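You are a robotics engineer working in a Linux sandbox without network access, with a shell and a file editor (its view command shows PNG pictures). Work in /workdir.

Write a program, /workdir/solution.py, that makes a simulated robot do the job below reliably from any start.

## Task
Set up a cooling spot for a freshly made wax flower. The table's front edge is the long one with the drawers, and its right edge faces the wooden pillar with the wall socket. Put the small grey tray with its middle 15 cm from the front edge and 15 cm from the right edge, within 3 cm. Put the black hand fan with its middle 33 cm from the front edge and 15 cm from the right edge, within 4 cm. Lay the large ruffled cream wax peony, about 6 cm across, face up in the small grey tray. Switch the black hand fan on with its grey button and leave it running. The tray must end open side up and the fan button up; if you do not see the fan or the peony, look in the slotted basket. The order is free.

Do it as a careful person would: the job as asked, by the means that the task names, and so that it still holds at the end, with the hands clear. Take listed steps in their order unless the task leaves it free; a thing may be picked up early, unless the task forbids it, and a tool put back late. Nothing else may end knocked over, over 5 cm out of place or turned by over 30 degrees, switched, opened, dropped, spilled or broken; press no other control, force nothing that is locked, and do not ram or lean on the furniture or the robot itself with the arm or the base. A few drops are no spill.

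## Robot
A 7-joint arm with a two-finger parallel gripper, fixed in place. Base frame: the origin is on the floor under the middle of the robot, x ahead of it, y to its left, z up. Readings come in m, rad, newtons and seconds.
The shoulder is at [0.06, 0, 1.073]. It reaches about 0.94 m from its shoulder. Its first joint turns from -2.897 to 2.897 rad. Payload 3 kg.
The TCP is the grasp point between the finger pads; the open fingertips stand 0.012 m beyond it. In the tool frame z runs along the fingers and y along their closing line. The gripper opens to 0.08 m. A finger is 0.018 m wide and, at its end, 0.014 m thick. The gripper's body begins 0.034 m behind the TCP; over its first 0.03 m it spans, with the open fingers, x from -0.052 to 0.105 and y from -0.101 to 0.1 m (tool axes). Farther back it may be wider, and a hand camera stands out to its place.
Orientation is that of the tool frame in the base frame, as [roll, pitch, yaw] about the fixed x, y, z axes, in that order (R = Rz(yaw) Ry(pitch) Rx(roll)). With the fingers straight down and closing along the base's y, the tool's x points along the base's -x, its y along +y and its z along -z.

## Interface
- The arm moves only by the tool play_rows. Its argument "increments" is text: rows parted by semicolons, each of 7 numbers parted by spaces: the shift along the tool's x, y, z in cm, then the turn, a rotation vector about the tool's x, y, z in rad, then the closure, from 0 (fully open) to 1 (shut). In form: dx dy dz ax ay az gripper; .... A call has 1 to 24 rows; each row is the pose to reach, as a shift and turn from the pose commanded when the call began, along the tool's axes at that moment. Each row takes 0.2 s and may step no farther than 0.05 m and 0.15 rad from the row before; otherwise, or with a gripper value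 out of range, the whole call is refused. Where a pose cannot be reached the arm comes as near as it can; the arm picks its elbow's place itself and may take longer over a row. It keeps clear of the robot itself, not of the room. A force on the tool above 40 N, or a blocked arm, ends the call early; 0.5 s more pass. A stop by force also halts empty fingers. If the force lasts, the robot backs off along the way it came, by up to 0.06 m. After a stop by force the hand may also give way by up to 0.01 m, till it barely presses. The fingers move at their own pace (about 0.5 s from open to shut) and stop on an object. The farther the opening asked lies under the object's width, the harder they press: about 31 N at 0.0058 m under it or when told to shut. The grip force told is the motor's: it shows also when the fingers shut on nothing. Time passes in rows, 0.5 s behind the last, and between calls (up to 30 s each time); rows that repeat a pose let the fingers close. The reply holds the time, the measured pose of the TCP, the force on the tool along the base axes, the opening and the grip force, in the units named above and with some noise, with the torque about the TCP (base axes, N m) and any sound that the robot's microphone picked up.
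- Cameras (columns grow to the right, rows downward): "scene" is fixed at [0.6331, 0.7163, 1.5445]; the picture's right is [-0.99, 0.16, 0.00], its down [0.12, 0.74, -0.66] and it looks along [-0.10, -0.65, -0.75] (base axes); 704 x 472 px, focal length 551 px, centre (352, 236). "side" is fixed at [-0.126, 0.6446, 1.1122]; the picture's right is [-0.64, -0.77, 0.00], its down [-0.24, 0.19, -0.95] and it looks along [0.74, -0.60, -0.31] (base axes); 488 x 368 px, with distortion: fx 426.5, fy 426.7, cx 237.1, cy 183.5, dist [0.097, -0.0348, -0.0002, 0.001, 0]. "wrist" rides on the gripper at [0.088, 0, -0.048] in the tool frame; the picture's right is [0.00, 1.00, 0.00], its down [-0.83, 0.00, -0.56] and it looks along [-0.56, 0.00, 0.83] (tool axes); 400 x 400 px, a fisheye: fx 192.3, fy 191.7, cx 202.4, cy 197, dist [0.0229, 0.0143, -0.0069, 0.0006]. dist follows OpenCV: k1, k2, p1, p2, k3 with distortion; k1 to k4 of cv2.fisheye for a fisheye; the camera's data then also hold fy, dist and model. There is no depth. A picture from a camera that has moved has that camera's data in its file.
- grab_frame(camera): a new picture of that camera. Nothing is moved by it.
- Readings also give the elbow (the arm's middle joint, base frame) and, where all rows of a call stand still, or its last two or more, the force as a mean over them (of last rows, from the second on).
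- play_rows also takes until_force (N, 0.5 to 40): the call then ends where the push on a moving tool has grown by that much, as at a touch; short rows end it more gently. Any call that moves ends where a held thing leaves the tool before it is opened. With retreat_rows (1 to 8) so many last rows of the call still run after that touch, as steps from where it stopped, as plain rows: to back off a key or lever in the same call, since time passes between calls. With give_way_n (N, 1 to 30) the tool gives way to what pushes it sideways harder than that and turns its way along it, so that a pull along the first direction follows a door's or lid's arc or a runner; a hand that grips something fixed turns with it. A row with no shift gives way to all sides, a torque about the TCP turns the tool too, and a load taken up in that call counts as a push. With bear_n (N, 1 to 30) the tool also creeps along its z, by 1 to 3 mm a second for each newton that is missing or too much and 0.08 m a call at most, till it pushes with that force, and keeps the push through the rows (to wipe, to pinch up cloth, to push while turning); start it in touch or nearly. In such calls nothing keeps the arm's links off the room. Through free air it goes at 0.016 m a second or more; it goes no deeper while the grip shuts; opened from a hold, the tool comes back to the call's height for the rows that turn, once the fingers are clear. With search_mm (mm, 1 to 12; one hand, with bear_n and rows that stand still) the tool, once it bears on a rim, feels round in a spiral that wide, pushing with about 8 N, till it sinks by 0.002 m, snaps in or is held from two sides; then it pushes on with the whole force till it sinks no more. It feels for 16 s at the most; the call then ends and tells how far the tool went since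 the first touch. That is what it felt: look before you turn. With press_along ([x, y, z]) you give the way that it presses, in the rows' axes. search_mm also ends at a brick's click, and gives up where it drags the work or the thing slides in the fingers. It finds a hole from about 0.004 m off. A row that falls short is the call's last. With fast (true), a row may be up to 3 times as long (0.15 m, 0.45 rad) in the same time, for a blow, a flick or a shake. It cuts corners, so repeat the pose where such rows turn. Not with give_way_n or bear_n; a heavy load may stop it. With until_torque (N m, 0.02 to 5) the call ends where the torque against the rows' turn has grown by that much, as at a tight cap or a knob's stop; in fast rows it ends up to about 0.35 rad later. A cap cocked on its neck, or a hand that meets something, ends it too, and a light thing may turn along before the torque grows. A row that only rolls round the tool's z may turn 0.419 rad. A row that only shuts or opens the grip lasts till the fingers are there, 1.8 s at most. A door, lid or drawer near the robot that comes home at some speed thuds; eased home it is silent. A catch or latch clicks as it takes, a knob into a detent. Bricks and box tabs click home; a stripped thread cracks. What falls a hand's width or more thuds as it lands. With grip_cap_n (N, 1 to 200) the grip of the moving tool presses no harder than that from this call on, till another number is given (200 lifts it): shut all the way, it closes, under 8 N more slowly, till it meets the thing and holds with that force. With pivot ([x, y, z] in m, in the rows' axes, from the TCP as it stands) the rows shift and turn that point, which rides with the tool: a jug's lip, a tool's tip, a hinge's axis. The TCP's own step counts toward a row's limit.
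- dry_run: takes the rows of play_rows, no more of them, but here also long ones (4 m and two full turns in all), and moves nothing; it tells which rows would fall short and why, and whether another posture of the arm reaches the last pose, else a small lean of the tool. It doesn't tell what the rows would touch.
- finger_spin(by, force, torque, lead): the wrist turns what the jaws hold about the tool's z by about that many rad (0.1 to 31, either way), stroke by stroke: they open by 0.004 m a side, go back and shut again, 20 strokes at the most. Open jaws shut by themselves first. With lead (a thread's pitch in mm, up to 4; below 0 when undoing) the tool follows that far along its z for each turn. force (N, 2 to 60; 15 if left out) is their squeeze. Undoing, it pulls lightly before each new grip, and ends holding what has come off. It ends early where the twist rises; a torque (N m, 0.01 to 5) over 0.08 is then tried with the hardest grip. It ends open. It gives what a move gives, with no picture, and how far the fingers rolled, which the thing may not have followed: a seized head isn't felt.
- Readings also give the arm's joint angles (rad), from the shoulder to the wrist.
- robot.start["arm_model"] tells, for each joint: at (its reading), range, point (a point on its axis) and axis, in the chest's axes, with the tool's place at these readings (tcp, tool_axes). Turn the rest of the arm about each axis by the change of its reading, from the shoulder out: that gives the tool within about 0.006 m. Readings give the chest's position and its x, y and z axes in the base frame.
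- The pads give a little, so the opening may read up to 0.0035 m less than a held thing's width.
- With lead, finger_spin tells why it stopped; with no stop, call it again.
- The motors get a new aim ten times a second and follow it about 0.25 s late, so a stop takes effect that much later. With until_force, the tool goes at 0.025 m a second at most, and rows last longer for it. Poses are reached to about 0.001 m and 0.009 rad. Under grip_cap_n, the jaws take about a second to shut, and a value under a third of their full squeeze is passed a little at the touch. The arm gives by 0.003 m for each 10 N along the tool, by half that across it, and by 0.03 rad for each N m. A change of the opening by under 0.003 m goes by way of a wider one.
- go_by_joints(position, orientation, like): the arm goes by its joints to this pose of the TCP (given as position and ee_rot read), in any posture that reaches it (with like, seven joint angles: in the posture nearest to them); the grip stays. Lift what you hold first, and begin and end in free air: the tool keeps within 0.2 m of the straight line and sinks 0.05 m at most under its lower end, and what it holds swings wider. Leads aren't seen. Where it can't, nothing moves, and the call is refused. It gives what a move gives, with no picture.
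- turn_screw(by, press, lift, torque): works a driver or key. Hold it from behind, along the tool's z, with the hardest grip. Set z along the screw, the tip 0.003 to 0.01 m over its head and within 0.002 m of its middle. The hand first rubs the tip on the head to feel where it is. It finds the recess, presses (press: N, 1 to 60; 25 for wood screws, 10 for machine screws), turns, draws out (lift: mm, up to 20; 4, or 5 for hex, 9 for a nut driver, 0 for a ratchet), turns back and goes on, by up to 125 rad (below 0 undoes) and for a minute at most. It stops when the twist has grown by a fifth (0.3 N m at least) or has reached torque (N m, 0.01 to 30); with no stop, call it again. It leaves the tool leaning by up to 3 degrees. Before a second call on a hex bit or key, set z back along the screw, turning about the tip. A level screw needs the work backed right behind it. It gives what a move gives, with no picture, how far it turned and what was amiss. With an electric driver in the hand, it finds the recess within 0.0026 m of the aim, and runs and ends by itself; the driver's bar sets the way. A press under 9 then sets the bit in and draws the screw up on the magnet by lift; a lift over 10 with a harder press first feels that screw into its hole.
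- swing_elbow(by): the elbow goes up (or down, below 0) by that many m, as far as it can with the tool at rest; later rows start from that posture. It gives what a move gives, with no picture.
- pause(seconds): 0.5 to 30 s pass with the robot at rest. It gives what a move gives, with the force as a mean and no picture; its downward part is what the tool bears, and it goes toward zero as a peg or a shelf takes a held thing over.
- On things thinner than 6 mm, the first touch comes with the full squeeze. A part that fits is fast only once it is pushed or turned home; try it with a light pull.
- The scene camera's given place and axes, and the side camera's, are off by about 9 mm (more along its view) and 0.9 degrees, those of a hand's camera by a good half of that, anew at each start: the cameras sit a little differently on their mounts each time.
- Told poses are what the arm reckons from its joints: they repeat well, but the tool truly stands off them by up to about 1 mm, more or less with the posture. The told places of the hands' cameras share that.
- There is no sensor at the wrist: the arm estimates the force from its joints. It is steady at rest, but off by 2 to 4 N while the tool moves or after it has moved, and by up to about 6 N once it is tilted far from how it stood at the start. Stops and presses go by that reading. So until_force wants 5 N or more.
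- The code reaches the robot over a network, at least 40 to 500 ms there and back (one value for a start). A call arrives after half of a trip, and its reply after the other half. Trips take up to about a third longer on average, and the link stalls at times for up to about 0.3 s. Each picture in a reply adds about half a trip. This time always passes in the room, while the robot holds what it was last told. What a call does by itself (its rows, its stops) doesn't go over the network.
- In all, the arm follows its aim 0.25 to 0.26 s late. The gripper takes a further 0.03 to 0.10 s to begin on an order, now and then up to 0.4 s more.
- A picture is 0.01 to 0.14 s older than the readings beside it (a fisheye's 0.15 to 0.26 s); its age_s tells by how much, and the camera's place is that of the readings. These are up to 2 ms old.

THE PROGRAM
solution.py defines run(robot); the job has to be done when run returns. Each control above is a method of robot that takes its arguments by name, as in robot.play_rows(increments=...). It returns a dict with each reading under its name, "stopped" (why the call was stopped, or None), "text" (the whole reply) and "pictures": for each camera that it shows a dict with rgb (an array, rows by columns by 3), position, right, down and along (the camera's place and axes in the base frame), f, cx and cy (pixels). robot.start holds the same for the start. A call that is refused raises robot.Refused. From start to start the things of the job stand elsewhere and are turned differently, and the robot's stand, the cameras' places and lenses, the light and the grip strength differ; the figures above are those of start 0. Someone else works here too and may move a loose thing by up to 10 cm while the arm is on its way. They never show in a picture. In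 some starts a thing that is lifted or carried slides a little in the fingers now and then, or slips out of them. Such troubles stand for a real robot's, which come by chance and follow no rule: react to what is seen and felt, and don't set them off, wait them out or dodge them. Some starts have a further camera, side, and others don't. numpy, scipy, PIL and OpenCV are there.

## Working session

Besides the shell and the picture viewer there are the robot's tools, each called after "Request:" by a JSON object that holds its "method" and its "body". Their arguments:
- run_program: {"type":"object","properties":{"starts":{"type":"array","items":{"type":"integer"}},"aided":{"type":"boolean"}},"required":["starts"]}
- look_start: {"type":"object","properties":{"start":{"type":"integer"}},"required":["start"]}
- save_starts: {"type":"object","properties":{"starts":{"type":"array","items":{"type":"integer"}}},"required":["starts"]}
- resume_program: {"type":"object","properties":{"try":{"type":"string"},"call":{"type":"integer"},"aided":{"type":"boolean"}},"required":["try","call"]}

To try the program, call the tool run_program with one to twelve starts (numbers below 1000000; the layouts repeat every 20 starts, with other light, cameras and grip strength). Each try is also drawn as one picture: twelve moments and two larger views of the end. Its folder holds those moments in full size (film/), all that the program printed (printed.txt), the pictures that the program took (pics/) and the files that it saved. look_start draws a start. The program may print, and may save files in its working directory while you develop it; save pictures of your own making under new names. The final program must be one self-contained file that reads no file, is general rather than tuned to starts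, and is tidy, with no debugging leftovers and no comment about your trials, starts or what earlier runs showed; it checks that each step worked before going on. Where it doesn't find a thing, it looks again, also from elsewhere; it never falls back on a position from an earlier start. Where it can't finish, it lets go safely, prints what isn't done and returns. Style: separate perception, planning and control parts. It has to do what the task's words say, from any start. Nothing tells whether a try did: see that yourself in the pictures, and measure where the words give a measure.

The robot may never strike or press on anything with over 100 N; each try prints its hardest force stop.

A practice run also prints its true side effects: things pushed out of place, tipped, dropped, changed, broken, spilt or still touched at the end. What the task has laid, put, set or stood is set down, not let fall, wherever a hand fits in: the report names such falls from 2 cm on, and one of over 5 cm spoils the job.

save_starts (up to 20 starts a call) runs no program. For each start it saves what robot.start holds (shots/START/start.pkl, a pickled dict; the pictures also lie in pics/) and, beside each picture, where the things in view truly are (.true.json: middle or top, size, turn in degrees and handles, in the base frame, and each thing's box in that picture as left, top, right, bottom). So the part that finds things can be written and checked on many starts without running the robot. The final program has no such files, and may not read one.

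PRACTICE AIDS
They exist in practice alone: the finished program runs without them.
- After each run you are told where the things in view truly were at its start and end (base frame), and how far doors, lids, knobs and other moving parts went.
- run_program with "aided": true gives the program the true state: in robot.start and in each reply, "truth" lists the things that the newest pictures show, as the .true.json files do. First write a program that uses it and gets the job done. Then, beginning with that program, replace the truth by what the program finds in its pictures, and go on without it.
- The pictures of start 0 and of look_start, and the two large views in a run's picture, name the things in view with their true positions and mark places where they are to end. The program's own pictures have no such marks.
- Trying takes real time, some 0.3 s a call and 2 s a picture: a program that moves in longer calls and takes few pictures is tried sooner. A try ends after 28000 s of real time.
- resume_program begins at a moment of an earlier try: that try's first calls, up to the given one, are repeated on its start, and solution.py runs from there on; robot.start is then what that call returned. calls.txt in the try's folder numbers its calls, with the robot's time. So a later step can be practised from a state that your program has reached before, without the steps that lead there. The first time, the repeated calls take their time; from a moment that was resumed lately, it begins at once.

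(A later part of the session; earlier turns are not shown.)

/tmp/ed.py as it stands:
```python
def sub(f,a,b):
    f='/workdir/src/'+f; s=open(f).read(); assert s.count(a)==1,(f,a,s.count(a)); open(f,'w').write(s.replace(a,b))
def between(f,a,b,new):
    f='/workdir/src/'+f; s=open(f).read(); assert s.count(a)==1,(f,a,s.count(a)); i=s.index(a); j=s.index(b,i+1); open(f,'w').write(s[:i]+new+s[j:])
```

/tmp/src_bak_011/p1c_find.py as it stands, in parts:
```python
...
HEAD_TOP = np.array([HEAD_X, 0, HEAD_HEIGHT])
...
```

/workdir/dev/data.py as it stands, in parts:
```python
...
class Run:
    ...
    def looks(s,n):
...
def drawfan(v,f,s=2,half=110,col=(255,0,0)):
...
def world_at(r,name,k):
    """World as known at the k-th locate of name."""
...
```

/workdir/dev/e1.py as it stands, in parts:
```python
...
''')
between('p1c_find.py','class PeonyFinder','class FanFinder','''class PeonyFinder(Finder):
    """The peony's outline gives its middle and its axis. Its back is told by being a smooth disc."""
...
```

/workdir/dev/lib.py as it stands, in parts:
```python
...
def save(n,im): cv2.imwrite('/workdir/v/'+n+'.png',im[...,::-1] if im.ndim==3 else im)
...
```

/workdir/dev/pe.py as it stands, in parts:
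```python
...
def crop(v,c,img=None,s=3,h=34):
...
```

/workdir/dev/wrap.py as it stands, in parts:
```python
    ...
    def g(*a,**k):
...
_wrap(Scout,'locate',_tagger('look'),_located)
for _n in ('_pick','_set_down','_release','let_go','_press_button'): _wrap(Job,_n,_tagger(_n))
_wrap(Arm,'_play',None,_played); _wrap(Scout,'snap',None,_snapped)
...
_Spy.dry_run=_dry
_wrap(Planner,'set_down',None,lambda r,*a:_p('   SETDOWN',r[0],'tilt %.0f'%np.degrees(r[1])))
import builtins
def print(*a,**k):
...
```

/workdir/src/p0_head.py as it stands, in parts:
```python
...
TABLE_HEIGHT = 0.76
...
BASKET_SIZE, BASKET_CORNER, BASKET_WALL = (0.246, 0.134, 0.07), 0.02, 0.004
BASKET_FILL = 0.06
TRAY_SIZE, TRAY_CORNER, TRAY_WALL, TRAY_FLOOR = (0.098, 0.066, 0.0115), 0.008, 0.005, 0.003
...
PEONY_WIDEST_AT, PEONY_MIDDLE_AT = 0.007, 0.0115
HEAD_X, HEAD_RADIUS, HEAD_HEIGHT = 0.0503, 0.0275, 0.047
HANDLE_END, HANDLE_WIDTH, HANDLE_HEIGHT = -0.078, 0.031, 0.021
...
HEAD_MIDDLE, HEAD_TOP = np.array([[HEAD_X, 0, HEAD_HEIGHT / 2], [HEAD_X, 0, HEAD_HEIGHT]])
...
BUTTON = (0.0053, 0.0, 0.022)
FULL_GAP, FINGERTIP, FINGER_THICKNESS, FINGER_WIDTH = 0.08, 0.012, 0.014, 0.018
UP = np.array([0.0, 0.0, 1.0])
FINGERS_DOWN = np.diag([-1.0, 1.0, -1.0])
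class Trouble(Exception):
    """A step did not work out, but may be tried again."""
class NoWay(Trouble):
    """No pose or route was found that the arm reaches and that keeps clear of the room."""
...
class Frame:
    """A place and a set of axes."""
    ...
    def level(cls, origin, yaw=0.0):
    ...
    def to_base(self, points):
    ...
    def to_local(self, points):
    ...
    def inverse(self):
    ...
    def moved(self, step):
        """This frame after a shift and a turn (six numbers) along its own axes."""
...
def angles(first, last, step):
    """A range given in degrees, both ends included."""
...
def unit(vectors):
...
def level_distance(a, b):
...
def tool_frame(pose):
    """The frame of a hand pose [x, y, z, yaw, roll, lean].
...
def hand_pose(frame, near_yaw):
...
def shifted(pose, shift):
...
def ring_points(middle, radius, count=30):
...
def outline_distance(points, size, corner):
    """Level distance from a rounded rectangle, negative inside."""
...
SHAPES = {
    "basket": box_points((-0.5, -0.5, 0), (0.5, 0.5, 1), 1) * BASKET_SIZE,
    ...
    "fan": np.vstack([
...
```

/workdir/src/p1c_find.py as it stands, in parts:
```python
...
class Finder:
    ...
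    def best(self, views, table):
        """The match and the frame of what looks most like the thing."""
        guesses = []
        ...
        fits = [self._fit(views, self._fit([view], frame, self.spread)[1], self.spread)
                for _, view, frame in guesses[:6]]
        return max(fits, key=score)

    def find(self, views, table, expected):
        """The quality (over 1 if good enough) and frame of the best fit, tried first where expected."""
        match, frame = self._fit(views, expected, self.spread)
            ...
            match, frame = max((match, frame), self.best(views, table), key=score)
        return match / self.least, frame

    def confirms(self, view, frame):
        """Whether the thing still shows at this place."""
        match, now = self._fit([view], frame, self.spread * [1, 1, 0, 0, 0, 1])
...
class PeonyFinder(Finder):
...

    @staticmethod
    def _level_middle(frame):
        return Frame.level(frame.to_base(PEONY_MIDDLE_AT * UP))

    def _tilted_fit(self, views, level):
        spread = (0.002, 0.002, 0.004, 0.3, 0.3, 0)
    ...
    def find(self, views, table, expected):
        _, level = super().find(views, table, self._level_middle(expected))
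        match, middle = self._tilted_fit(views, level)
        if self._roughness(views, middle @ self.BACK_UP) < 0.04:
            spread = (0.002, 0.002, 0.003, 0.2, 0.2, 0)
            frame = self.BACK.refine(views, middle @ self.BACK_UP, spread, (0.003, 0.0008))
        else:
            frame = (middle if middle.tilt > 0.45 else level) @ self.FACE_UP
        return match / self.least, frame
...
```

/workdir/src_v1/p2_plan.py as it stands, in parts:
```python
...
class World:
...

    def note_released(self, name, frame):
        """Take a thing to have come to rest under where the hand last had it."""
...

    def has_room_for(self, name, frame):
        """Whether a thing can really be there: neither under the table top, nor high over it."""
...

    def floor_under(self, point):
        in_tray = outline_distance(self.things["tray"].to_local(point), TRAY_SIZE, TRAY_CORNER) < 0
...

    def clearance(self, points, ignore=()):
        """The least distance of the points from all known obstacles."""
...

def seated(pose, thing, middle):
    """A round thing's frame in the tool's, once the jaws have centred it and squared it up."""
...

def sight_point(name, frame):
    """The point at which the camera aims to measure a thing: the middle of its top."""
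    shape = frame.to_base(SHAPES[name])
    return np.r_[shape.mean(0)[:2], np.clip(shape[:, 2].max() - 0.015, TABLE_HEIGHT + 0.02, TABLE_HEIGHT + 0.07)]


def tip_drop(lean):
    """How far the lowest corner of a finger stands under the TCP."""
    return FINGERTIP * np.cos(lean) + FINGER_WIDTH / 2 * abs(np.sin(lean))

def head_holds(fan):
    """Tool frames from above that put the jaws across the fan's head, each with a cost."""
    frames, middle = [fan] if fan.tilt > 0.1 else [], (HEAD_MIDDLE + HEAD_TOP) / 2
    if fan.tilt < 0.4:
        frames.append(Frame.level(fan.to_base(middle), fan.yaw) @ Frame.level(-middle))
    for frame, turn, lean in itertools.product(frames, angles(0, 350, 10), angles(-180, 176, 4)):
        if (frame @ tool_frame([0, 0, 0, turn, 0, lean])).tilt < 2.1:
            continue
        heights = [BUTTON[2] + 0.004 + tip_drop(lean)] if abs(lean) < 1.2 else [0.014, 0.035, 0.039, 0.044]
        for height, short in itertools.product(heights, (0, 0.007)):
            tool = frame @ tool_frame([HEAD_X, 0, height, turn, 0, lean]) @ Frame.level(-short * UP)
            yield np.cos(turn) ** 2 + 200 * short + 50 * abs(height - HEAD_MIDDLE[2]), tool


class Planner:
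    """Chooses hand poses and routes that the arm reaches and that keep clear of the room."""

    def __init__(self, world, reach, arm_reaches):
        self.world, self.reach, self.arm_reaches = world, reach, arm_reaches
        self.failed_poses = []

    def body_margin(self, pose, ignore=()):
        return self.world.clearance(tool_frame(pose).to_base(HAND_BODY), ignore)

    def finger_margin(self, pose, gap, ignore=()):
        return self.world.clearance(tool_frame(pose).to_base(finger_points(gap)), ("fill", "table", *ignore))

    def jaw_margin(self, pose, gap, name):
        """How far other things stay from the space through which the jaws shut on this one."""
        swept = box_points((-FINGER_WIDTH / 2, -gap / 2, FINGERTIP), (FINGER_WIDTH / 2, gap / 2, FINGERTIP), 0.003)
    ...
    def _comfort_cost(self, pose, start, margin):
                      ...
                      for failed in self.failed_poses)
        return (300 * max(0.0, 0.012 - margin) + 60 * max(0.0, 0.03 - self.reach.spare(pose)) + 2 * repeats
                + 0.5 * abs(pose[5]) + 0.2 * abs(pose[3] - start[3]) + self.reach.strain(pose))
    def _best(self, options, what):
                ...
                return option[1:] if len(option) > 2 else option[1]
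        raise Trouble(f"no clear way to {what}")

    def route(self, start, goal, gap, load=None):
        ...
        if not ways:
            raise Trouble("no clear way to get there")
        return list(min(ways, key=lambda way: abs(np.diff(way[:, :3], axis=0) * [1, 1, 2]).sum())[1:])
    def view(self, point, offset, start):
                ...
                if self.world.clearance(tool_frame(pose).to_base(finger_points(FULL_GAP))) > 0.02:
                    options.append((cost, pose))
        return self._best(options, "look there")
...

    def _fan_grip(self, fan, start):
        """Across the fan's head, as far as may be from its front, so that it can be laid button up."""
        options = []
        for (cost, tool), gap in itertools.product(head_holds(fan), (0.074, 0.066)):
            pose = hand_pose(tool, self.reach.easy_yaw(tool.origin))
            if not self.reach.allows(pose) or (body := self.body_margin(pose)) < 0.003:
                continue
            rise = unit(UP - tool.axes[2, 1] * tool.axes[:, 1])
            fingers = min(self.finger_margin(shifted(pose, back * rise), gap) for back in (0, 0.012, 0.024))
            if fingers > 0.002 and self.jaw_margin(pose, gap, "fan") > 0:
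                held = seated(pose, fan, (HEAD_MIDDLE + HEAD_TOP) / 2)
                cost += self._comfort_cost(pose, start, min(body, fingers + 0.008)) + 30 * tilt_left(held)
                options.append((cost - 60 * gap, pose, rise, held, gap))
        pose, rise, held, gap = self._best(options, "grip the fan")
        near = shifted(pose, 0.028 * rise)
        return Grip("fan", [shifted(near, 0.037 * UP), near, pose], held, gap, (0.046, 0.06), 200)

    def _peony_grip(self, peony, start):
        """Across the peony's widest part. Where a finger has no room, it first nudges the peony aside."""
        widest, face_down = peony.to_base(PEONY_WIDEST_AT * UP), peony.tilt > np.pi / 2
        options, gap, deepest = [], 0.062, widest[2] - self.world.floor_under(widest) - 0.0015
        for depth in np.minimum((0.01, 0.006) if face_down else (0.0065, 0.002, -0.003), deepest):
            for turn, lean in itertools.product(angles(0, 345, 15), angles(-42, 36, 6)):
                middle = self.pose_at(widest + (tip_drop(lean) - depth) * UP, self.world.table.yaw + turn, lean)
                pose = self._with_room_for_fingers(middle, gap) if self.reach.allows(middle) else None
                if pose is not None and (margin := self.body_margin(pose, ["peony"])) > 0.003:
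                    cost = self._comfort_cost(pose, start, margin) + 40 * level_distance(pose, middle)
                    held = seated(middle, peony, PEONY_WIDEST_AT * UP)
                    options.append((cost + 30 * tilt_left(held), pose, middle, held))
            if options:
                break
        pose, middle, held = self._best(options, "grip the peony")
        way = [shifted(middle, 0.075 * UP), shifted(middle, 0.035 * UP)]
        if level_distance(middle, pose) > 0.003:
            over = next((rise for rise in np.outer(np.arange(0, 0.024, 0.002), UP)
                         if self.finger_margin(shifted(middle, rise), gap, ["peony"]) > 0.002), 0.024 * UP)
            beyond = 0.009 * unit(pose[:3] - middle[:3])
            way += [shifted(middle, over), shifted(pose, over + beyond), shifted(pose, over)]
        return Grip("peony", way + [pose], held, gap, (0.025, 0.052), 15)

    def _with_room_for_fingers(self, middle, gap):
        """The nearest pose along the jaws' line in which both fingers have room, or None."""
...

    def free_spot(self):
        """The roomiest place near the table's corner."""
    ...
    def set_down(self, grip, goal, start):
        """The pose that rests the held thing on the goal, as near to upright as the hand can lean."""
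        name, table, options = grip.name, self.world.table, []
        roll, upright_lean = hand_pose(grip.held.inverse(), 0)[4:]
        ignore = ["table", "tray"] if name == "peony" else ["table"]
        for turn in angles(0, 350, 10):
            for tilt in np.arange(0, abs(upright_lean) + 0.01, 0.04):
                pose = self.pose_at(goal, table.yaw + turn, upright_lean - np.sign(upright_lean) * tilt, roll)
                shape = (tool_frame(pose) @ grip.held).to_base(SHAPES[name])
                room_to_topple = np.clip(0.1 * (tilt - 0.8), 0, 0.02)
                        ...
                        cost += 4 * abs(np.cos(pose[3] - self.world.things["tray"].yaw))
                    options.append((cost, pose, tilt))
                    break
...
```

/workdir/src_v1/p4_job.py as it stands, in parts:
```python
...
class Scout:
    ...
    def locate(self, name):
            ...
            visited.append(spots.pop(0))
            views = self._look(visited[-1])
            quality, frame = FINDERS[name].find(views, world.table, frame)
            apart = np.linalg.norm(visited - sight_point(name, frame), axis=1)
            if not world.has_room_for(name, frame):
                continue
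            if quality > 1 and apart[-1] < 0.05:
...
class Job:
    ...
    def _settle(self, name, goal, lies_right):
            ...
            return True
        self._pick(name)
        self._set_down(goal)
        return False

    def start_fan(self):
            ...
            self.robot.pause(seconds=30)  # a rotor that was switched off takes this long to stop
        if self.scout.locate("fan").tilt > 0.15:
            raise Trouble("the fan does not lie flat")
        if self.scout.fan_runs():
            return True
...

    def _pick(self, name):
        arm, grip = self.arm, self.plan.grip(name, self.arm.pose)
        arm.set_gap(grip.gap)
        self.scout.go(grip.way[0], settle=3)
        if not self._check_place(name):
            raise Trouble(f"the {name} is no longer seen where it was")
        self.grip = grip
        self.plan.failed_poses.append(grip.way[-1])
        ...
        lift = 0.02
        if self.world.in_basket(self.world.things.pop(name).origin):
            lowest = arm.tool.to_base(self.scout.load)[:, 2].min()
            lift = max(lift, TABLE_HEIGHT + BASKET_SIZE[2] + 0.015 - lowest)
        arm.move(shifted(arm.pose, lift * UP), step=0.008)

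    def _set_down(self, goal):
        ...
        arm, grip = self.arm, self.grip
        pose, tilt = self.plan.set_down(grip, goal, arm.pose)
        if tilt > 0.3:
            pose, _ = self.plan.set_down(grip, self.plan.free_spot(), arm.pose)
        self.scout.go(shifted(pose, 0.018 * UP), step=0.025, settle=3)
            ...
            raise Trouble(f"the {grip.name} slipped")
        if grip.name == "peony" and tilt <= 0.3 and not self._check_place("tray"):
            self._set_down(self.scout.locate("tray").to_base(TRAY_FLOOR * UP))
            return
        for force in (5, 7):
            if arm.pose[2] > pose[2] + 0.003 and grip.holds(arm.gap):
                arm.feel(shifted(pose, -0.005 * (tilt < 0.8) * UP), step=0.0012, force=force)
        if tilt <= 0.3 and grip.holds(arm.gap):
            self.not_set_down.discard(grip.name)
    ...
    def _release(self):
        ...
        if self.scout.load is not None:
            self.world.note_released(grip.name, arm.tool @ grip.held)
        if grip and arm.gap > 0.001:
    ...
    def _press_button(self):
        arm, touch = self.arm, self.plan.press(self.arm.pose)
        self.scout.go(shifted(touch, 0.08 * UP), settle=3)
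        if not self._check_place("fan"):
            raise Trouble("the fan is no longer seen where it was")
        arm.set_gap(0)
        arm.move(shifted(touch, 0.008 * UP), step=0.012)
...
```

```bash
cd /workdir/dev && cat > e2.py <<'E'
from ed import *
sub('p1c_find.py','''        if self._roughness(views, middle @ self.BACK_UP) < 0.04:
            spread = (0.002, 0.002, 0.003, 0.2, 0.2, 0)
            frame = self.BACK.refine(views, middle @ self.BACK_UP, spread, (0.003, 0.0008))
        else:
''','''        back = min((middle @ Frame.level(shift) @ self.BACK_UP for shift in ring_points(0, 0.003, 6)),
                   key=lambda guess: self._roughness(views, guess))
        if self._roughness(views, back) < 0.035:
            frame = self.BACK.refine(views, back, (0.003, 0.003, 0.003, 0.2, 0.2, 0), (0.003, 0.0008))
        else:
''')
sub('p1c_find.py','''        """The match and the frame of what looks most like the thing."""''','''        """The match and the frame of what looks most like the thing. A far sighting counts for less."""''')
sub('p1c_find.py','''                for _, view, frame in guesses[:6]]
        return max(fits, key=score)
''','''                for _, view, frame in guesses[:6]]
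        eye = np.mean([view.frame.origin for view in views], 0)
        return max(((match / max(1, level_distance(frame.origin, eye) / 0.2), frame) for match, frame in fits),
                   key=score)
''')

# planning
between('p2_plan.py','    def note_released','    def has_room_for','''    def note_lifted(self, name):
        """Take a thing off the table; a peony in the tray goes with the tray."""
        if name == "tray" and self.in_tray(self.things["peony"].origin):
            del self.things["peony"]
        del self.things[name]

    def note_released(self, frame):
        """Take what was lifted to have come to rest under where the hand last had it."""
        height = TABLE_HEIGHT + (BASKET_FILL - 0.01) * self.in_basket(frame.origin)
        for name in SHAPES:
            self.things.setdefault(name, Frame.level([*frame.origin[:2], height], frame.yaw))

''')
between('p2_plan.py','    def floor_under','    def clearance','''    def in_tray(self, point):
        return outline_distance(self.things["tray"].to_local(point), TRAY_SIZE, TRAY_CORNER) < 0

    def in_basket(self, point):
        return outline_distance(self.things["basket"].to_local(point), BASKET_SIZE, BASKET_CORNER) < 0

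''')
between('p2_plan.py','def seated','def sight_point','''def seated(tool, thing, middle):
    """A round thing's frame in the tool's, once the jaws have centred it and squared it up."""
    held = tool.inverse() @ thing
    axis = held.axes[:, 2]
    axes = Rotation.align_vectors([axis * [1, 0, 1]], [axis])[0].as_matrix() @ held.axes
    return Frame(held.to_base(middle) * [1, 0, 1] - axes @ middle, axes)


def resting_lean(held):
    """The hand's lean that stands a held thing upright or, with a jaw on its top, lays it on its side."""
    upward = held.axes[:, 2]
    if abs(upward[1]) > 0.7:
        upward = -np.sign(held.axes[2, 1]) * held.axes[:, 1]
    return np.arctan2(-upward[0], -upward[2])


def tilt_left(held):
    """How much of a held thing's tilt the hand cannot take out by leaning over the table."""
    lean = resting_lean(held)
    return max(0.0, lean - 0.65, -1.0 - lean)


''')
between('p2_plan.py','def sight_point','def tip_drop','''def sight_point(name, frame):
    """The point at which the camera aims to measure a thing: the middle of its top."""
    shape = frame.to_base(SHAPES[name])
    height = np.clip(shape[:, 2].max() - 0.015 - TABLE_HEIGHT, 0.02, 0.07)
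    return np.r_[shape.mean(0)[:2], TABLE_HEIGHT + height]


''')
between('p2_plan.py','def head_holds','class Planner','''def head_holds(fan):
    """Holds from above across the fan's head: a cost, the tool's frame, the fan's in it, and the width."""
    frames, middle = [fan] if fan.tilt > 0.1 else [], (HEAD_MIDDLE + HEAD_TOP) / 2
    if fan.tilt < 0.4:
        frames.append(Frame.level(fan.to_base(middle), fan.yaw) @ Frame.level(-middle))
    for frame, turn, lean in itertools.product(frames, angles(0, 350, 10), angles(-180, 176, 4)):
        if (frame @ tool_frame([0, 0, 0, turn, 0, lean])).tilt < 2.1:
            continue
        heights = [BUTTON[2] + 0.004 + tip_drop(lean)] if abs(lean) < 1.2 else [0.014, 0.035, 0.039, 0.044]
        for height, short in itertools.product(heights, (0, 0.007)):
            tool = frame @ tool_frame([HEAD_X, 0, height, turn, 0, lean]) @ Frame.level(-short * UP)
            cost = np.cos(turn) ** 2 + 200 * short + 50 * abs(height - HEAD_MIDDLE[2])
            yield cost, tool, seated(tool, fan, middle), 2 * HEAD_RADIUS


def handle_holds(fan):
    """The like across its handle, well away from the button. The hand may be a little askew."""
    for x, roll, turn, lean in itertools.product((-0.025, -0.045, -0.062), angles(0, 270, 90), (0, np.pi),
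                                                 angles(-40, 40, 10)):
        handle = Frame([x, 0, HANDLE_HEIGHT / 2], Rotation.from_euler("x", roll).as_matrix())
        square = tool_frame([0, 0, tip_drop(lean) - 0.007, turn, 0, lean])
        for skew in (0, -0.2, 0.2, -0.4, 0.4):
            tool = fan @ handle.moved([0, 0, 0, skew, 0, 0]) @ square
            if tool.tilt > 2.1:
                yield 25 + 5 * abs(skew) - 50 * x, tool, (handle @ square).inverse(), (
                    HANDLE_WIDTH if abs(np.cos(roll)) > 0.5 else HANDLE_HEIGHT)


''')
between('p2_plan.py','    def _fan_grip','    def _with_room','''    def _fan_grip(self, fan, start):
        """So that the fan can be laid button up: across its head or, for want of room, its handle."""
        options, holds = [], [*head_holds(fan), *handle_holds(fan)]
        for (cost, tool, held, span), slack in itertools.product(holds, (0.019, 0.011)):
            pose, gap = hand_pose(tool, self.reach.easy_yaw(tool.origin)), span + slack
            if not self.reach.allows(pose) or (body := self.body_margin(pose)) < 0.003:
                continue
            rise = unit(UP - tool.axes[2, 1] * tool.axes[:, 1])
            fingers = min(self.finger_margin(shifted(pose, back * rise), gap) for back in (0, 0.012, 0.024))
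            if fingers > 0.002 and self.jaw_margin(pose, gap, "fan") > 0:
                cost += self._comfort_cost(pose, start, min(body, fingers + 0.008)) + 30 * tilt_left(held)
                options.append((cost - 60 * slack, pose, rise, held, span, gap))
        pose, rise, held, span, gap = self._best(options, "grip the fan")
        near = shifted(pose, 0.028 * rise)
        return Grip("fan", [shifted(near, 0.037 * UP), near, pose], held, gap, (span - 0.009, span + 0.005), 200)

    def _peony_grip(self, peony, start):
        """Across the peony's widest part. Where a finger has no room, it first nudges the peony aside."""
        widest, options, gap = peony.to_base(PEONY_WIDEST_AT * UP), [], 0.062
        for depth in self._peony_depths(widest, peony.tilt):
            for turn, lean in itertools.product(angles(0, 345, 15) + self.world.table.yaw, angles(-42, 36, 6)):
                middle = self.pose_at(widest + (tip_drop(lean) - depth) * UP, turn, lean)
                pose = self._with_room_for_fingers(middle, gap) if self.reach.allows(middle) else None
                if pose is not None and (margin := self.body_margin(pose, ["peony"])) > 0.003:
                    tool = tool_frame(middle)
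                    held, askew = seated(tool, peony, PEONY_WIDEST_AT * UP), tool.axes[:, 1] @ peony.axes[:, 2]
                    cost = self._comfort_cost(pose, start, margin) + 40 * level_distance(pose, middle)
                    options.append((cost + 20 * askew ** 2 + 15 * tilt_left(held), pose, middle, held))
            if options:
                break
        pose, middle, held = self._best(options, "grip the peony")
        way = [shifted(middle, 0.075 * UP), shifted(middle, 0.035 * UP)]
        if level_distance(middle, pose) > 0.003:
            over = next((rise for rise in np.outer(np.arange(0, 0.024, 0.002), UP)
                         if self.finger_margin(shifted(middle, rise), gap, ["peony"]) > 0.002), 0.024 * UP)
            beyond = 0.009 * unit(pose[:3] - middle[:3])
            way += [shifted(middle, over), shifted(pose, over + beyond), shifted(pose, over)]
        return Grip("peony", way + [pose], held, gap, (0.025, 0.052), 15)

    def _peony_depths(self, widest, tilt):
        """How far the fingertips may go under the widest part, best first.

        After a miss they stay higher, since they may have caught what the peony lies on.
        """
        misses = sum(level_distance(failed, widest) < 0.03 for failed in self.failed_poses)
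        floor = TABLE_HEIGHT + TRAY_FLOOR * self.world.in_tray(widest)
        depths = (0.01, 0.006, 0.003) if tilt > 0.1 else (0.0065, 0.002, -0.003)
        return np.minimum(np.roll(depths, -misses), widest[2] - floor - 0.0015)

''')
sub('p2_plan.py','+ 2 * repeats','+ 4 * repeats')
sub('p2_plan.py','raise Trouble(f"no clear way to {what}")','raise NoWay(f"no clear way to {what}")')
sub('p2_plan.py','raise Trouble("no clear way to get there")','raise NoWay("no clear way to get there")')
sub('p2_plan.py','''        name, table, options = grip.name, self.world.table, []
        roll, upright_lean = hand_pose(grip.held.inverse(), 0)[4:]
''','''        name, lean, options = grip.name, resting_lean(grip.held), []
''')
sub('p2_plan.py','''        for turn in angles(0, 350, 10):
            for tilt in np.arange(0, abs(upright_lean) + 0.01, 0.04):
                pose = self.pose_at(goal, table.yaw + turn, upright_lean - np.sign(upright_lean) * tilt, roll)
''','''        for turn in angles(0, 350, 10) + self.world.table.yaw:
            for tilt in np.arange(0, abs(lean) + 0.01, 0.04):
                pose = self.pose_at(goal, turn, lean - np.sign(lean) * tilt)
''')
sub('p2_plan.py','options.append((cost, pose, tilt))','options.append((cost, pose))')

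# job
sub('p4_job.py','''            views = self._look(visited[-1])
''','''            try:
                views = self._look(visited[-1])
            except NoWay:
                continue
''')
sub('p4_job.py','''        if self.scout.locate("fan").tilt > 0.15:
            raise Trouble("the fan does not lie flat")
''','''        if not self.place_fan():
            return False
''')
sub('p4_job.py','''        if self.world.in_basket(self.world.things.pop(name).origin):
''','''        if self.world.in_basket(self.world.things[name].origin):
''')
sub('p4_job.py','''        arm.move(shifted(arm.pose, lift * UP), step=0.008)
''','''        self.world.note_lifted(name)
        arm.move(shifted(arm.pose, lift * UP), step=0.008)
''')
sub('p4_job.py','''        pose, tilt = self.plan.set_down(grip, goal, arm.pose)
        if tilt > 0.3:
            pose, _ = self.plan''','''        pose = self.plan.set_down(grip, goal, arm.pose)
        upright = (tool_frame(pose) @ grip.held).tilt < 0.3
        if not upright:
            pose = self.plan''')
sub('p4_job.py','''grip.name == "peony" and tilt <= 0.3 and''','''grip.name == "peony" and upright and''')
sub('p4_job.py','''        for force in (5, 7):
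''','''        topples = abs(resting_lean(grip.held) - pose[5]) > 0.8
        for force in (5, 7):
''')
sub('p4_job.py','shifted(pose, -0.005 * (tilt < 0.8) * UP)','pose if topples else shifted(pose, -0.005 * UP)')
sub('p4_job.py','if tilt <= 0.3 and grip.holds','if upright and grip.holds')
sub('p4_job.py','note_released(grip.name, arm.tool @ grip.held)','note_released(arm.tool @ grip.held)')
E
python3 e2.py; cat > t11.py <<'E'
from data import *
np.set_printoptions(precision=3)
for l in (-1.2,0.4,2.5):
    held=tool_frame([0,0,0,0.3,0,l]).inverse(); print(l,resting_lean(held))
for n,name,k in (('016_start53','fan',0),('016_start53','fan',2),('016_start54','fan',1),('016_start54','fan',2),('012_start46','fan',1),('016_start48','peony',0),('016_start48','peony',2)):
    r=Run(n); w,P,s=world_at(r,name,k); t=time.time()
    for rep in range(2):
        try: g=P.grip(name,s)
        except Trouble as e: print(n,e); break
        p=g.way[-1]; f=w.things[name]
        print(n,name,'tilt %.0f'%np.degrees(f.tilt),'gap',g.gap,np.degrees(p[3:]).round(),f.to_local(p[:3]),'body %.3f'%P.body_margin(p),'lean %.2f'%resting_lean(g.held),'%.1fs'%(time.time()-t),len(g.way),end=' ')
        P.failed_poses.append(p); w.note_lifted(name)
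        q=P.set_down(g,P.free_spot(),p); print('->',w.table.to_local(q[:3]),np.degrees(q[3:]).round(),'%.0f'%np.degrees((tool_frame(q)@g.held).tilt)); w.things[name]=f
E
python3 t11.py;  OMP_NUM_THREADS=1 OPENBLAS_NUM_THREADS=1 python3 pe3.py
```

```text
-1.2 -1.2
0.4 0.39999999999999997
2.5 2.5
016_start53 fan tilt 1 gap 0.074 [167.   0. -52.] [0.05 0.   0.04] body 0.008 lean -0.91 1.4s 3 -> [0.335 0.134 0.04 ] [150.   0. -52.] 0
016_start53 fan tilt 1 gap 0.074 [ 7.  0. 28.] [0.05  0.    0.041] body 0.011 lean 0.49 3.2s 3 -> [0.342 0.129 0.041] [-20.   0.  28.] 0
016_start53 fan tilt 93 gap 0.04 [ 72. -20.  17.] [-0.025  0.006  0.008] body 0.009 lean 0.17 3.7s 3 -> [0.311 0.063 0.034] [70.  0. 10.] 90
016_start53 fan tilt 93 gap 0.04 [ 72. -20.   7.] [-0.045  0.005  0.009] body 0.010 lean -0.00 7.3s 3 -> [0.304 0.044 0.032] [70.  0.  0.] 90
016_start54 fan tilt 62 gap 0.04 [ 73. -28.  15.] [-0.025  0.006  0.011] body 0.003 lean 0.17 2.6s 3 -> [0.311 0.063 0.034] [70.  0. 10.] 90
016_start54 fan tilt 62 gap 0.04 [ 73. -28.   5.] [-0.045  0.005  0.01 ] body 0.004 lean -0.00 5.4s 3 -> [0.304 0.044 0.032] [70.  0.  0.] 90
016_start54 fan tilt 94 gap 0.04 [54. -8. 21.] [-0.025  0.006  0.009] body 0.011 lean 0.17 3.2s 3 -> [0.311 0.063 0.034] [70.  0. 10.] 90
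016_start54 fan tilt 94 gap 0.04 [54. -8. 11.] [-0.025  0.005  0.01 ] body 0.010 lean -0.00 6.5s 3 -> [0.311 0.063 0.032] [70.  0.  0.] 90
012_start46 no clear way to grip the fan
016_start48 peony tilt 0 gap 0.062 [ 0.  0. 12.] [0.    0.012 0.014] body 0.013 lean 0.21 0.8s 6 -> [0.09  0.3   0.014] [70.  0. 12.] 0
016_start48 peony tilt 0 gap 0.062 [30.  0. 30.] [-0.007  0.013  0.02 ] body 0.012 lean 0.52 1.7s 6 -> [0.09 0.3  0.02] [70.  0. 30.] 0
016_start48 peony tilt 170 gap 0.062 [30.  0. 30.] [-0.001 -0.024  0.006] body 0.004 lean -2.60 2.2s 6 -> [0.098 0.297 0.041] [-30.   0. -73.] 76
016_start48 peony tilt 170 gap 0.062 [30.  0. 36.] [-0.001 -0.022  0.002] body 0.004 lean -2.50 5.8s 6 -> [0.101 0.295 0.039] [-30.   0. -72.] 71
[[ 45.     1.54   0.     4.6    3.15   1.99  15.    15.76  18.26]
 [ 48.     1.51  55.06  -0.78   1.36  -1.87  13.9   15.45  21.12]
 [ 48.     1.25  46.3    0.3    1.68  -0.05  16.37  17.27  19.44]
 [ 48.     1.24  45.82   1.13   1.13   2.22  16.33  16.85  20.1 ]
 [ 57.     1.31  50.11  -2.61   0.94   2.85   9.23  12.88  17.95]
 [ 57.     1.29  57.    -1.63   0.37   2.66  12.3   12.37  17.65]
 [ 61.     1.3   51.57  -0.19   1.85   1.99   9.7   11.75  14.83]
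 [ 61.     1.31  51.1    0.89   2.15   1.18  11.83  12.34  13.34]
 [ 62.     1.21  52.65  -0.86  -1.36   2.22   6.01  10.09  12.25]
 [ 62.     1.29  62.91  -1.28  -0.83  -1.02   7.53  10.63  15.42]
 [ 65.     1.17  68.12   0.48   3.04  -2.1    6.23   7.31  13.85]
 [ 65.     1.25  73.39  -0.6    3.13   0.87   6.08   7.64   7.84]
 [ 86.     1.3   89.86  -1.07   0.14   0.34  14.78  19.9   21.28]
 [ 86.     1.14  84.02   0.78  -1.13  -2.17   7.99  13.49  24.48]
 [125.     1.4   49.85   0.3    0.6    3.75   7.53   7.58   9.26]
 [125.     1.38 136.9   -1.93  -0.15  -1.14   0.76   1.23   2.01]
 [125.     1.38 136.76  -1.92  -0.4   -1.91   0.87   0.88   2.71]
 [125.     1.38 137.47  -1.67  -0.76  -1.91   1.09   1.18   1.51]
 [125.     1.36 137.19  -1.49   0.03  -1.57   0.44   1.03   1.26]
 [125.     1.38 137.23  -1.91   0.    -1.81   0.72   1.05   1.65]]
[[ 0.    1.14  0.   -2.77 -2.08 -5.74  5.3   7.19  8.07]
 [ 0.    1.23  0.   -1.37 -0.49 -1.79  6.84  7.94  9.99]
 [ 0.    1.47  0.   -0.2   1.16 -0.63  8.33  9.55 11.84]
 [ 0.    1.57  0.    1.4   2.24  0.43 10.75 12.16 15.7 ]
 [10.    1.6   0.    2.22  2.9   1.24 21.17 22.87 27.18]]
[[166.     1.28 162.63  -2.16  -0.41  -2.81   0.21   0.34   0.51]
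 [166.     1.29 163.53  -1.68  -0.    -0.15   0.3    0.36   0.54]
 [166.     1.32 167.92  -0.5    0.87   0.73   0.46   0.54   0.93]
 [172.     1.38 173.15   1.35   3.     2.06   1.14   1.32   1.93]
 [172.     1.39 177.28   1.9    3.07   2.29   2.     2.29   4.43]]
```

```bash
cd /workdir/dev && cat > e3.py <<'E'
from ed import *
between('p1c_find.py','    def _tilted_fit','    @staticmethod\n    def _rough','''    def _tilted_fit(self, views, level, turn):
        """The match and the middle's frame, with z pointing out of whichever side is uppermost."""
        match, middle = self._fit(views, level.moved(np.r_[0, 0, 0, turn]), (0.002, 0.002, 0.004, 0.3, 0.3, 0))
        return match, middle if middle.tilt < np.pi / 2 else middle @ Frame(np.zeros(3), FINGERS_DOWN)

''')
between('p1c_find.py','        match, middle = self._tilted_fit','        if self._roughness','''        fits = [self._tilted_fit(views, level, turn) for turn in ring_points(0, 0.7, 4)]
        match, middle = max(fits, key=score)
        backs = [fit @ Frame.level(shift) @ self.BACK_UP for _, fit in fits for shift in ring_points(0, 0.003, 6)]
        roughness, back = min(((self._roughness(views, back), back) for back in backs), key=score)
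''')
sub('p1c_find.py','if self._roughness(views, back) < 0.035','if roughness < 0.035')
sub('p2_plan.py','40 * level_distance(pose, middle)','(80 * level_distance(pose, middle)) ** 2')
E
python3 e3.py; cat > t10.py <<'E'
from data import *
np.set_printoptions(precision=1)
ims=[]
for n,k in (('012_start46',1),):
    r=Run(n); w,P,pose0=world_at(r,'fan',k); fan=w.things['fan']
    print(n,'head',w.table.to_local(fan.to_base(HEAD_MIDDLE))*1000,'end',w.table.to_local(fan.to_base((HANDLE_END,0,0.01)))*1000,'axis',fan.axes[:,2]@w.table.axes)
    for H in (head_holds,handle_holds):
      rows=[]
      for cost,tool,held,span in H(fan):
        pose=hand_pose(tool,P.reach.easy_yaw(tool.origin)); gap=span+0.011
        b=P.body_margin(pose); f=P.finger_margin(pose,gap); f2=P.finger_margin(pose,gap,['fan']); j=P.jaw_margin(pose,gap,'fan')
        rows.append((min(b,f,j+.002,P.reach.spare(pose)-0.002)*1000,b*1000,f*1000,f2*1000,j*1000,P.reach.spare(pose)*1000,P.reach.allows(pose),*np.degrees(pose[3:]),*fan.to_local(tool.origin)*1000))
      print(np.array(sorted(rows,reverse=True)[:5]))
    f,V=r.looks('fan')[k]; ims+=[drawfan(v,f,2,100) for v in V[::2]]
save('a',cv2.resize(np.hstack(ims),None,fx=.75,fy=.75,interpolation=cv2.INTER_AREA))
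E
python3 t10.py; python3 t11.py | grep peony;  OMP_NUM_THREADS=1 OPENBLAS_NUM_THREADS=1 python3 pe3.py | tail -16
```

```text
012_start46 head [535.2 229.6  77.3] end [495.3 108.6  57.4] axis [ 1.  -0.2 -0. ]
[[ -1.   -1.   -0.9  -0.9   4.   37.5   1.  -11.8  -1.   29.3  51.4   6.   35.5]
 [ -1.    1.1  -1.    5.7   9.4  48.7   1.  -11.9   9.   25.3  50.3   6.3  31.9]
 [ -1.2   1.1  -1.2  -1.2   5.9  40.6   1.  -11.8  -1.   29.3  51.4   6.   31.5]
 [ -1.5  -1.5  -1.2  -1.2   5.5  32.9   1.  -11.8  -1.   25.3  51.4   6.2  31.9]
 [ -1.6  -1.6  -0.8  -0.8   4.2  44.4   1.  -11.8  -1.   33.3  51.3   5.7  35.1]]
[[  -0.5    0.1   -0.5    7.4   23.3  138.6    0.  -105.6   21.9  -29.7  -62.     6.8    7.6]
 [  -0.5    0.9   -0.5    9.2   21.   132.1    1.    74.4  -21.9   19.7  -62.     5.9    8. ]
 [  -0.5    0.9   -0.5    9.2   21.   132.1    0.  -105.6   21.9  -19.7  -62.     5.9    8. ]
 [  -0.7   -0.7   -0.5    7.2   25.7  141.3    0.  -105.6   21.9  -39.7  -62.     7.3    7.4]
 [  -0.8   -0.8   -0.1   10.1   18.9  121.2    1.    74.4  -21.9    9.7  -62.     4.6    8.6]]
016_start48 peony tilt 0 gap 0.062 [ 0.  0. 12.] [0.    0.012 0.014] body 0.013 lean 0.21 0.9s 6 -> [0.09  0.3   0.014] [70.  0. 12.] 0
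016_start48 peony tilt 0 gap 0.062 [30.  0. 30.] [-0.007  0.013  0.02 ] body 0.012 lean 0.52 1.8s 6 -> [0.09 0.3  0.02] [70.  0. 30.] 0
016_start48 peony tilt 170 gap 0.062 [30.  0. 30.] [-0.001 -0.024  0.006] body 0.004 lean -2.60 2.2s 6 -> [0.098 0.297 0.041] [-30.   0. -73.] 76
016_start48 peony tilt 170 gap 0.062 [-30.   0.  24.] [-0.002  0.    -0.002] body 0.006 lean -2.87 5.9s 6 -> [0.101 0.295 0.042] [-30.   0. -75.] 89
 [125.     1.4  117.98  15.06   0.82   6.39   1.05   2.39   3.35]
 [125.     1.38 136.81  -1.92  -0.06  -1.21   0.76   1.2    2.04]
 [125.     1.38 136.76  -1.92  -0.4   -1.91   0.79   0.89   1.75]
 [125.     1.38 137.59  -1.64  -0.88  -1.84   1.04   1.13   1.56]
 [125.     1.36 137.15  -1.43  -0.1   -1.46   0.97   1.61   2.37]
 [125.     1.38 137.12  -2.     0.18  -1.78   0.72   1.05   1.65]]
[[ 0.    1.14  0.   -2.77 -2.08 -5.74  4.75  6.94  8.68]
 [ 0.    1.23  0.   -1.37 -0.49 -1.79  6.51  8.26 10.07]
 [ 0.    1.47  0.   -0.2   1.16 -0.63  8.24 10.1  11.56]
 [ 0.    1.57  0.    1.4   2.24  0.43 10.66 12.44 14.96]
 [10.    1.6   0.    2.22  2.9   1.24 21.65 24.99 26.22]]
[[166.     1.28 162.64  -2.27  -0.4   -2.47   0.25   0.36   0.44]
 [166.     1.29 163.29  -1.66  -0.04  -0.18   0.31   0.41   0.6 ]
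 [166.     1.32 167.79  -0.54   0.91   0.68   0.46   0.57   1.08]
 [172.     1.38 172.24   1.33   2.93   2.05   1.24   1.42   1.98]
 [172.     1.39 177.58   1.87   3.07   2.6    2.69   2.97   3.82]]
```

```bash
cd /workdir/dev && cat > e4.py <<'E'
from ed import *
between('p1c_find.py','        if roughness < 0.035','        return match / self.least, frame\n\n    def confirms(self, view, frame):\n        return super().confirms(view, self._level','''        if roughness > 0.035:
            frame = (middle if middle.tilt > 0.45 else level) @ self.FACE_UP
        elif back.tilt > 2.6:
            frame = self.BACK.refine(views, back, (0.003, 0.003, 0.003, 0.2, 0.2, 0), (0.003, 0.0008))
        else:
            frame = back
''')
sub('p2_plan.py','(-0.025, -0.045, -0.062)','(-0.025, -0.045, -0.067)')
sub('p2_plan.py','for skew in (0, -0.2, 0.2, -0.4, 0.4):','for skew in angles(-27, 27, 9):')
E
python3 e4.py; python3 t11.py | grep fan; cat > pe4.py <<'E'
from pe import *
F=FINDERS['peony']; rows=[]
for d in [d for d in D if d['t']['tilt']==125][:2]+[d for d in D if d['t']['tilt'] in(57,86,65,48)][::2]:
    V=views(d); c=np.array(d['t']['centre'])
    q,f=F.find(V,Frame(*d['table']),Frame.level(c-[0.003,-0.002,0.014])); print(d['t']['tilt'],np.degrees(f.tilt),(f.to_base(0.014*UP)-c)*1000)
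    ims=[]
    for v in V:
        im,o=crop(v,c)
        for pts,col in ((ring_points(0,0.015,24),(255,0,0)),(ring_points(0.028*UP,0.003,8),(0,0,255))):
            for p in ((v.project(f.to_base(pts))-o+.5)*3).astype(int): cv2.circle(im,tuple(p.tolist()),1,col,-1)
        ims.append(im)
    rows.append(np.hstack(ims))
if len(rows)%2: rows.append(rows[0]*0)
save('a',np.vstack([np.hstack(rows[i:i+2]) for i in range(0,len(rows),2)]))
E
python3 pe4.py
```

```text
016_start53 fan tilt 1 gap 0.074 [167.   0. -52.] [0.05 0.   0.04] body 0.008 lean -0.91 1.5s 3 -> [0.335 0.134 0.04 ] [150.   0. -52.] 0
016_start53 fan tilt 1 gap 0.074 [ 7.  0. 28.] [0.05  0.    0.041] body 0.011 lean 0.49 3.4s 3 -> [0.342 0.129 0.041] [-20.   0.  28.] 0
016_start53 fan tilt 93 gap 0.04 [ 71. -24.   8.] [-0.025  0.004  0.008] body 0.011 lean -0.00 3.8s 3 -> [0.311 0.063 0.032] [70.  0.  0.] 90
016_start53 fan tilt 93 gap 0.04 [ 72. -15.  17.] [-0.045  0.006  0.009] body 0.007 lean 0.17 7.7s 3 -> [0.304 0.044 0.034] [70.  0. 10.] 90
016_start54 fan tilt 62 gap 0.04 [ 73. -28.  15.] [-0.025  0.006  0.011] body 0.003 lean 0.17 2.8s 3 -> [0.311 0.063 0.034] [70.  0. 10.] 90
016_start54 fan tilt 62 gap 0.04 [ 73. -28.   5.] [-0.045  0.005  0.01 ] body 0.004 lean -0.00 5.7s 3 -> [0.304 0.044 0.032] [70.  0.  0.] 90
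016_start54 fan tilt 94 gap 0.04 [54. -5. 21.] [-0.025  0.006  0.01 ] body 0.009 lean 0.17 3.4s 3 -> [0.311 0.063 0.034] [70.  0. 10.] 90
016_start54 fan tilt 94 gap 0.04 [ 53. -14.   1.] [-0.025  0.006  0.009] body 0.012 lean -0.17 7.0s 3 -> [0.311 0.063 0.034] [ 70.   0. -10.] 90
012_start46 no clear way to grip the fan
125 127.04781300745859 [-0.1  0.5 -3.8]
125 128.86776517571315 [ 1.  -1.1  0.1]
65 68.12493804415932 [ 0.5  3.  -2.1]
48 55.06458210445053 [-0.8  1.4 -1.9]
57 57.00114495782349 [-1.6  0.4  2.7]
48 45.823037610718664 [1.1 1.1 2.2]
86 84.02017181596378 [ 0.8 -1.1 -2.2]
```

View /workdir/v/a.png

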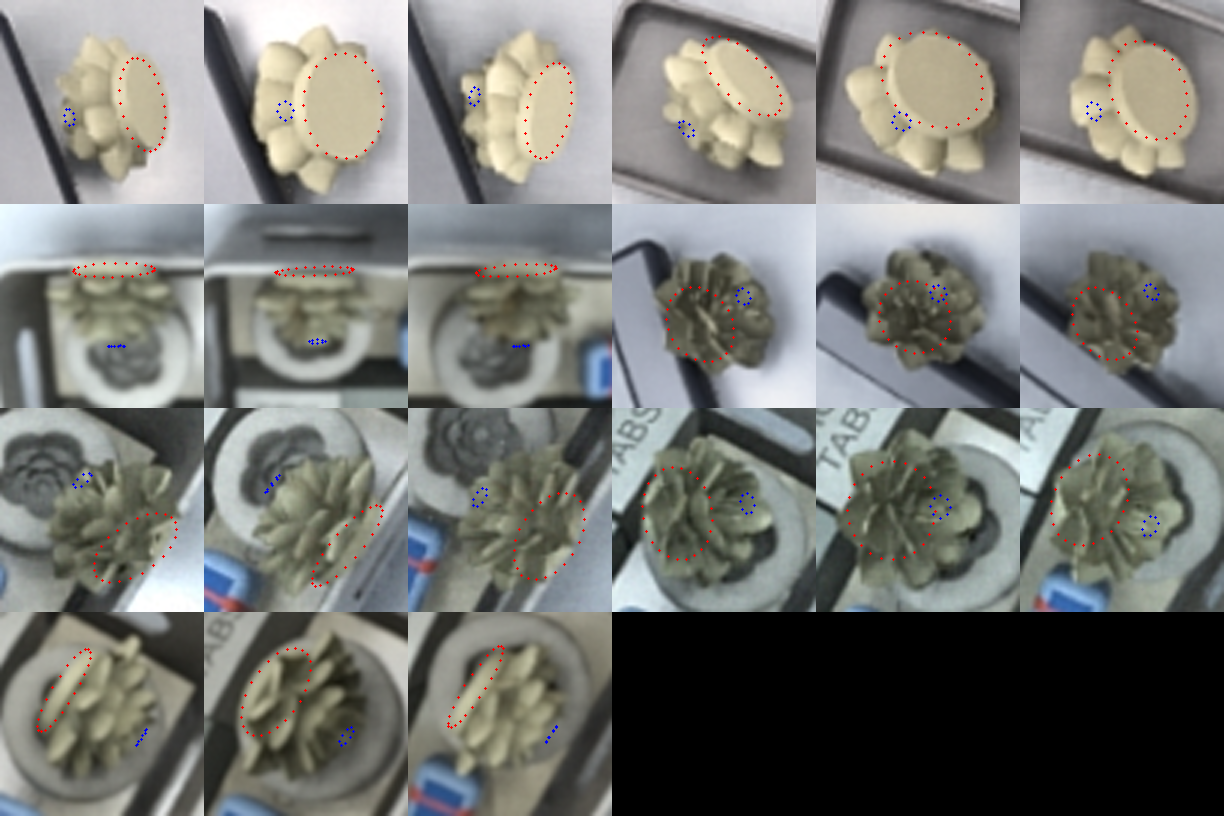

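```bash
cd /workdir/dev && cat > e5.py <<'E'
from ed import *
sub('p2_plan.py','''    def free_spot(self):''','''    def rake(self, start):
        """Two poses between which the shut fingertips draw the fan's handle away from the partition."""
        table, options = self.world.table, []
        handle = self.world.things["fan"].to_base([HANDLE_END + 0.025, 0, HANDLE_HEIGHT / 2])
        for behind, turn, lean in itertools.product((0.03, 0.038), (0, np.pi), angles(-40, 40, 5)):
            pose = self.pose_at(handle + table.axes @ [behind, 0, tip_drop(lean)], table.yaw + turn, lean)
            margin = min(self.body_margin(pose), self.finger_margin(pose, 0) + 0.001)
            if margin > 0.003 and self.reach.allows(pose):
                options.append((self._comfort_cost(pose, start, margin), pose))
        pose = self._best(options, "get at the fan")
        return pose, shifted(pose, -0.055 * table.axes[:, 0])

    def free_spot(self):''')
sub('p4_job.py','''        self._pick(name)
        self._set_down(goal)
        return False
''','''        try:
            grip = self.plan.grip(name, self.arm.pose)
        except NoWay:
            if name != "fan":
                raise
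            self._rake_fan()
        else:
            self._pick(grip)
            self._set_down(goal)
        return False
''')
sub('p4_job.py','''    def _pick(self, name):
        arm, grip = self.arm, self.plan.grip(name, self.arm.pose)
        arm.set_gap(grip.gap)
        self.scout.go(grip.way[0], settle=3)
        if not self._check_place(name):
            raise Trouble(f"the {name} is no longer seen where it was")
''','''    def _hover(self, name, pose):
        self.scout.go(pose, settle=3)
        if not self._check_place(name):
            raise Trouble(f"the {name} is no longer seen where it was")

    def _rake_fan(self):
        """Make room for the hand round a fan that lies too near the partition to be gripped."""
        arm, (behind, ahead) = self.arm, self.plan.rake(self.arm.pose)
        self._hover("fan", shifted(behind, 0.07 * UP))
        arm.set_gap(0)
        arm.move(shifted(behind, 0.03 * UP), step=0.015)
        if not arm.feel(behind):
            arm.feel(ahead, force=5)
        arm.move(shifted(arm.pose, 0.06 * UP), step=0.012)
        arm.set_gap(FULL_GAP)

    def _pick(self, grip):
        arm, name = self.arm, grip.name
        arm.set_gap(grip.gap)
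        self._hover(name, grip.way[0])
''')
sub('p4_job.py','''        self.scout.go(shifted(touch, 0.08 * UP), settle=3)
        if not self._check_place("fan"):
            raise Trouble("the fan is no longer seen where it was")
''','''        self._hover("fan", shifted(touch, 0.08 * UP))
''')
E
python3 e5.py; sed -i "s/_p('   SETDOWN',r\[0\],'tilt %.0f'%np.degrees(r\[1\]))/_p('   SETDOWN',r,'tilt %.0f'%np.degrees((tool_frame(r)@a[1].held).tilt))/; s/('_pick','_set_down'/('_pick','_rake_fan','_set_down'/" wrap.py; cd ..; ./build.sh dev/wrap.py dev/resume.py
for r in 012_start46 016_start53 016_start54; do t=$(grep -B12 -m1 "no clear way to grip" runs/$r/out.txt | grep -B3 -m1 LOC | grep '^  [0-9]' | tail -1 | awk '{print $1}'); t=$(awk '/no clear way to grip/{print t; exit} /^  [0-9]/{t=$1}' runs/$r/out.txt); echo $r $t $(awk -v t=$t '$2>=t-0.5{print; exit}' runs/$r/calls.txt); done; grep -n "DROPPED\|LOC fan" runs/012_start46/out.txt | cut -c1-100 | head -4; awk '$2>=211.2{print; exit}' runs/018_start1002/calls.txt; grep -B3 -m2 "LOC fan" runs/012_start46/out.txt | cut -c1-50;  awk '/LOC fan/{n++; if(n==2){print t; exit}} /^  [0-9]/{t=$1}' runs/012_start46/out.txt
```

```text
012_start46 1 0.1 s grab_frame
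016_start53 250.4 128 250.4 s play_rows
016_start54 281.3 144 281.3 s play_rows
77:LOC fan [0.52  0.183 0.048] yaw 77 tilt 0 err [-1.4  0.2  0.2] 0 cal [-1.7 -2.2  9.9  3.7  2.  -7
90:DROPPED fan 0.037 [0.488 0.233 0.126]
137:LOC fan [0.502 0.186 0.07 ] yaw 78 tilt 91 err [-24.2   5.9  36.7] 90 cal [-1.9 -2.1  9.9  4.2  
170:LOC fan [0.502 0.185 0.068] yaw 78 tilt 89 err [-23.8   7.   35. ] 90 cal [-1.9 -2.1  9.9  4.2  
117 211.6 s play_rows
  108.7 [ 0.69   0.314  0.906  2.623  0.    -0.5  
  111.6 [ 0.734  0.274  0.932  2.623  0.    -0.25 
   fit 3 0.56 moved 1.5
LOC fan [0.52  0.183 0.048] yaw 77 tilt 0 err [-1.
--
   fit 3 0.10 moved 2.1
   fit 3 0.16 moved 21.6
   fit 3 0.09 moved 15.9
LOC fan [0.502 0.186 0.07 ] yaw 78 tilt 91 err [-2
181.3
```

```bash
cd /workdir; awk '$2>=181.0{print; exit}' runs/012_start46/calls.txt; sed -n 90,100p runs/012_start46/out.txt | cut -c1-80; awk '$2>=128 && $2<=145' runs/012_start46/calls.txt
```

```text
99 181.3 s play_rows
DROPPED fan 0.037 [0.488 0.233 0.126]
== let_go
  136.3 [ 0.725  0.341  0.891 -0.054  0.003  0.49 ] err [ 0.2 -0.1 -0.1] [0.0, -
== _release
  137.9 [ 0.725  0.341  0.951 -0.054  0.003  0.49 ] err [ 0.1  0.5 -0.3] [1.9, -
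  139.5 [ 0.725  0.341  0.951 -0.054  0.002  0.49 ] err [ 0.1  0.  -0.1] [1.4, -
  144.4 [ 0.521  0.188  0.96   1.575  0.    -0.25 ] err [0.1 0.3 0.6] [-1.7, -0.
== look fan
  148.7 [ 0.685  0.385  0.916  2.099  0.    -0.5  ] err [-0.8  0.4  0. ] [-1.3, 
TRUTH fan [0.801, 0.292, 0.831] -> [0.806, 0.289, 0.829] -102.0 90
  151.7 [ 0.625  0.334  0.906  2.099  0.    -0.5  ] err [ 0.1 -0.6  0.7] [-1.7, 
74 129.4 s play_rows
75 130.8 s play_rows
76 132.4 s play_rows
77 132.7 s dry_run
78 134.7 s play_rows
79 136.3 s play_rows
80 137.9 s play_rows
81 139.5 s play_rows
82 144.4 s play_rows
83 144.6 s dry_run
```

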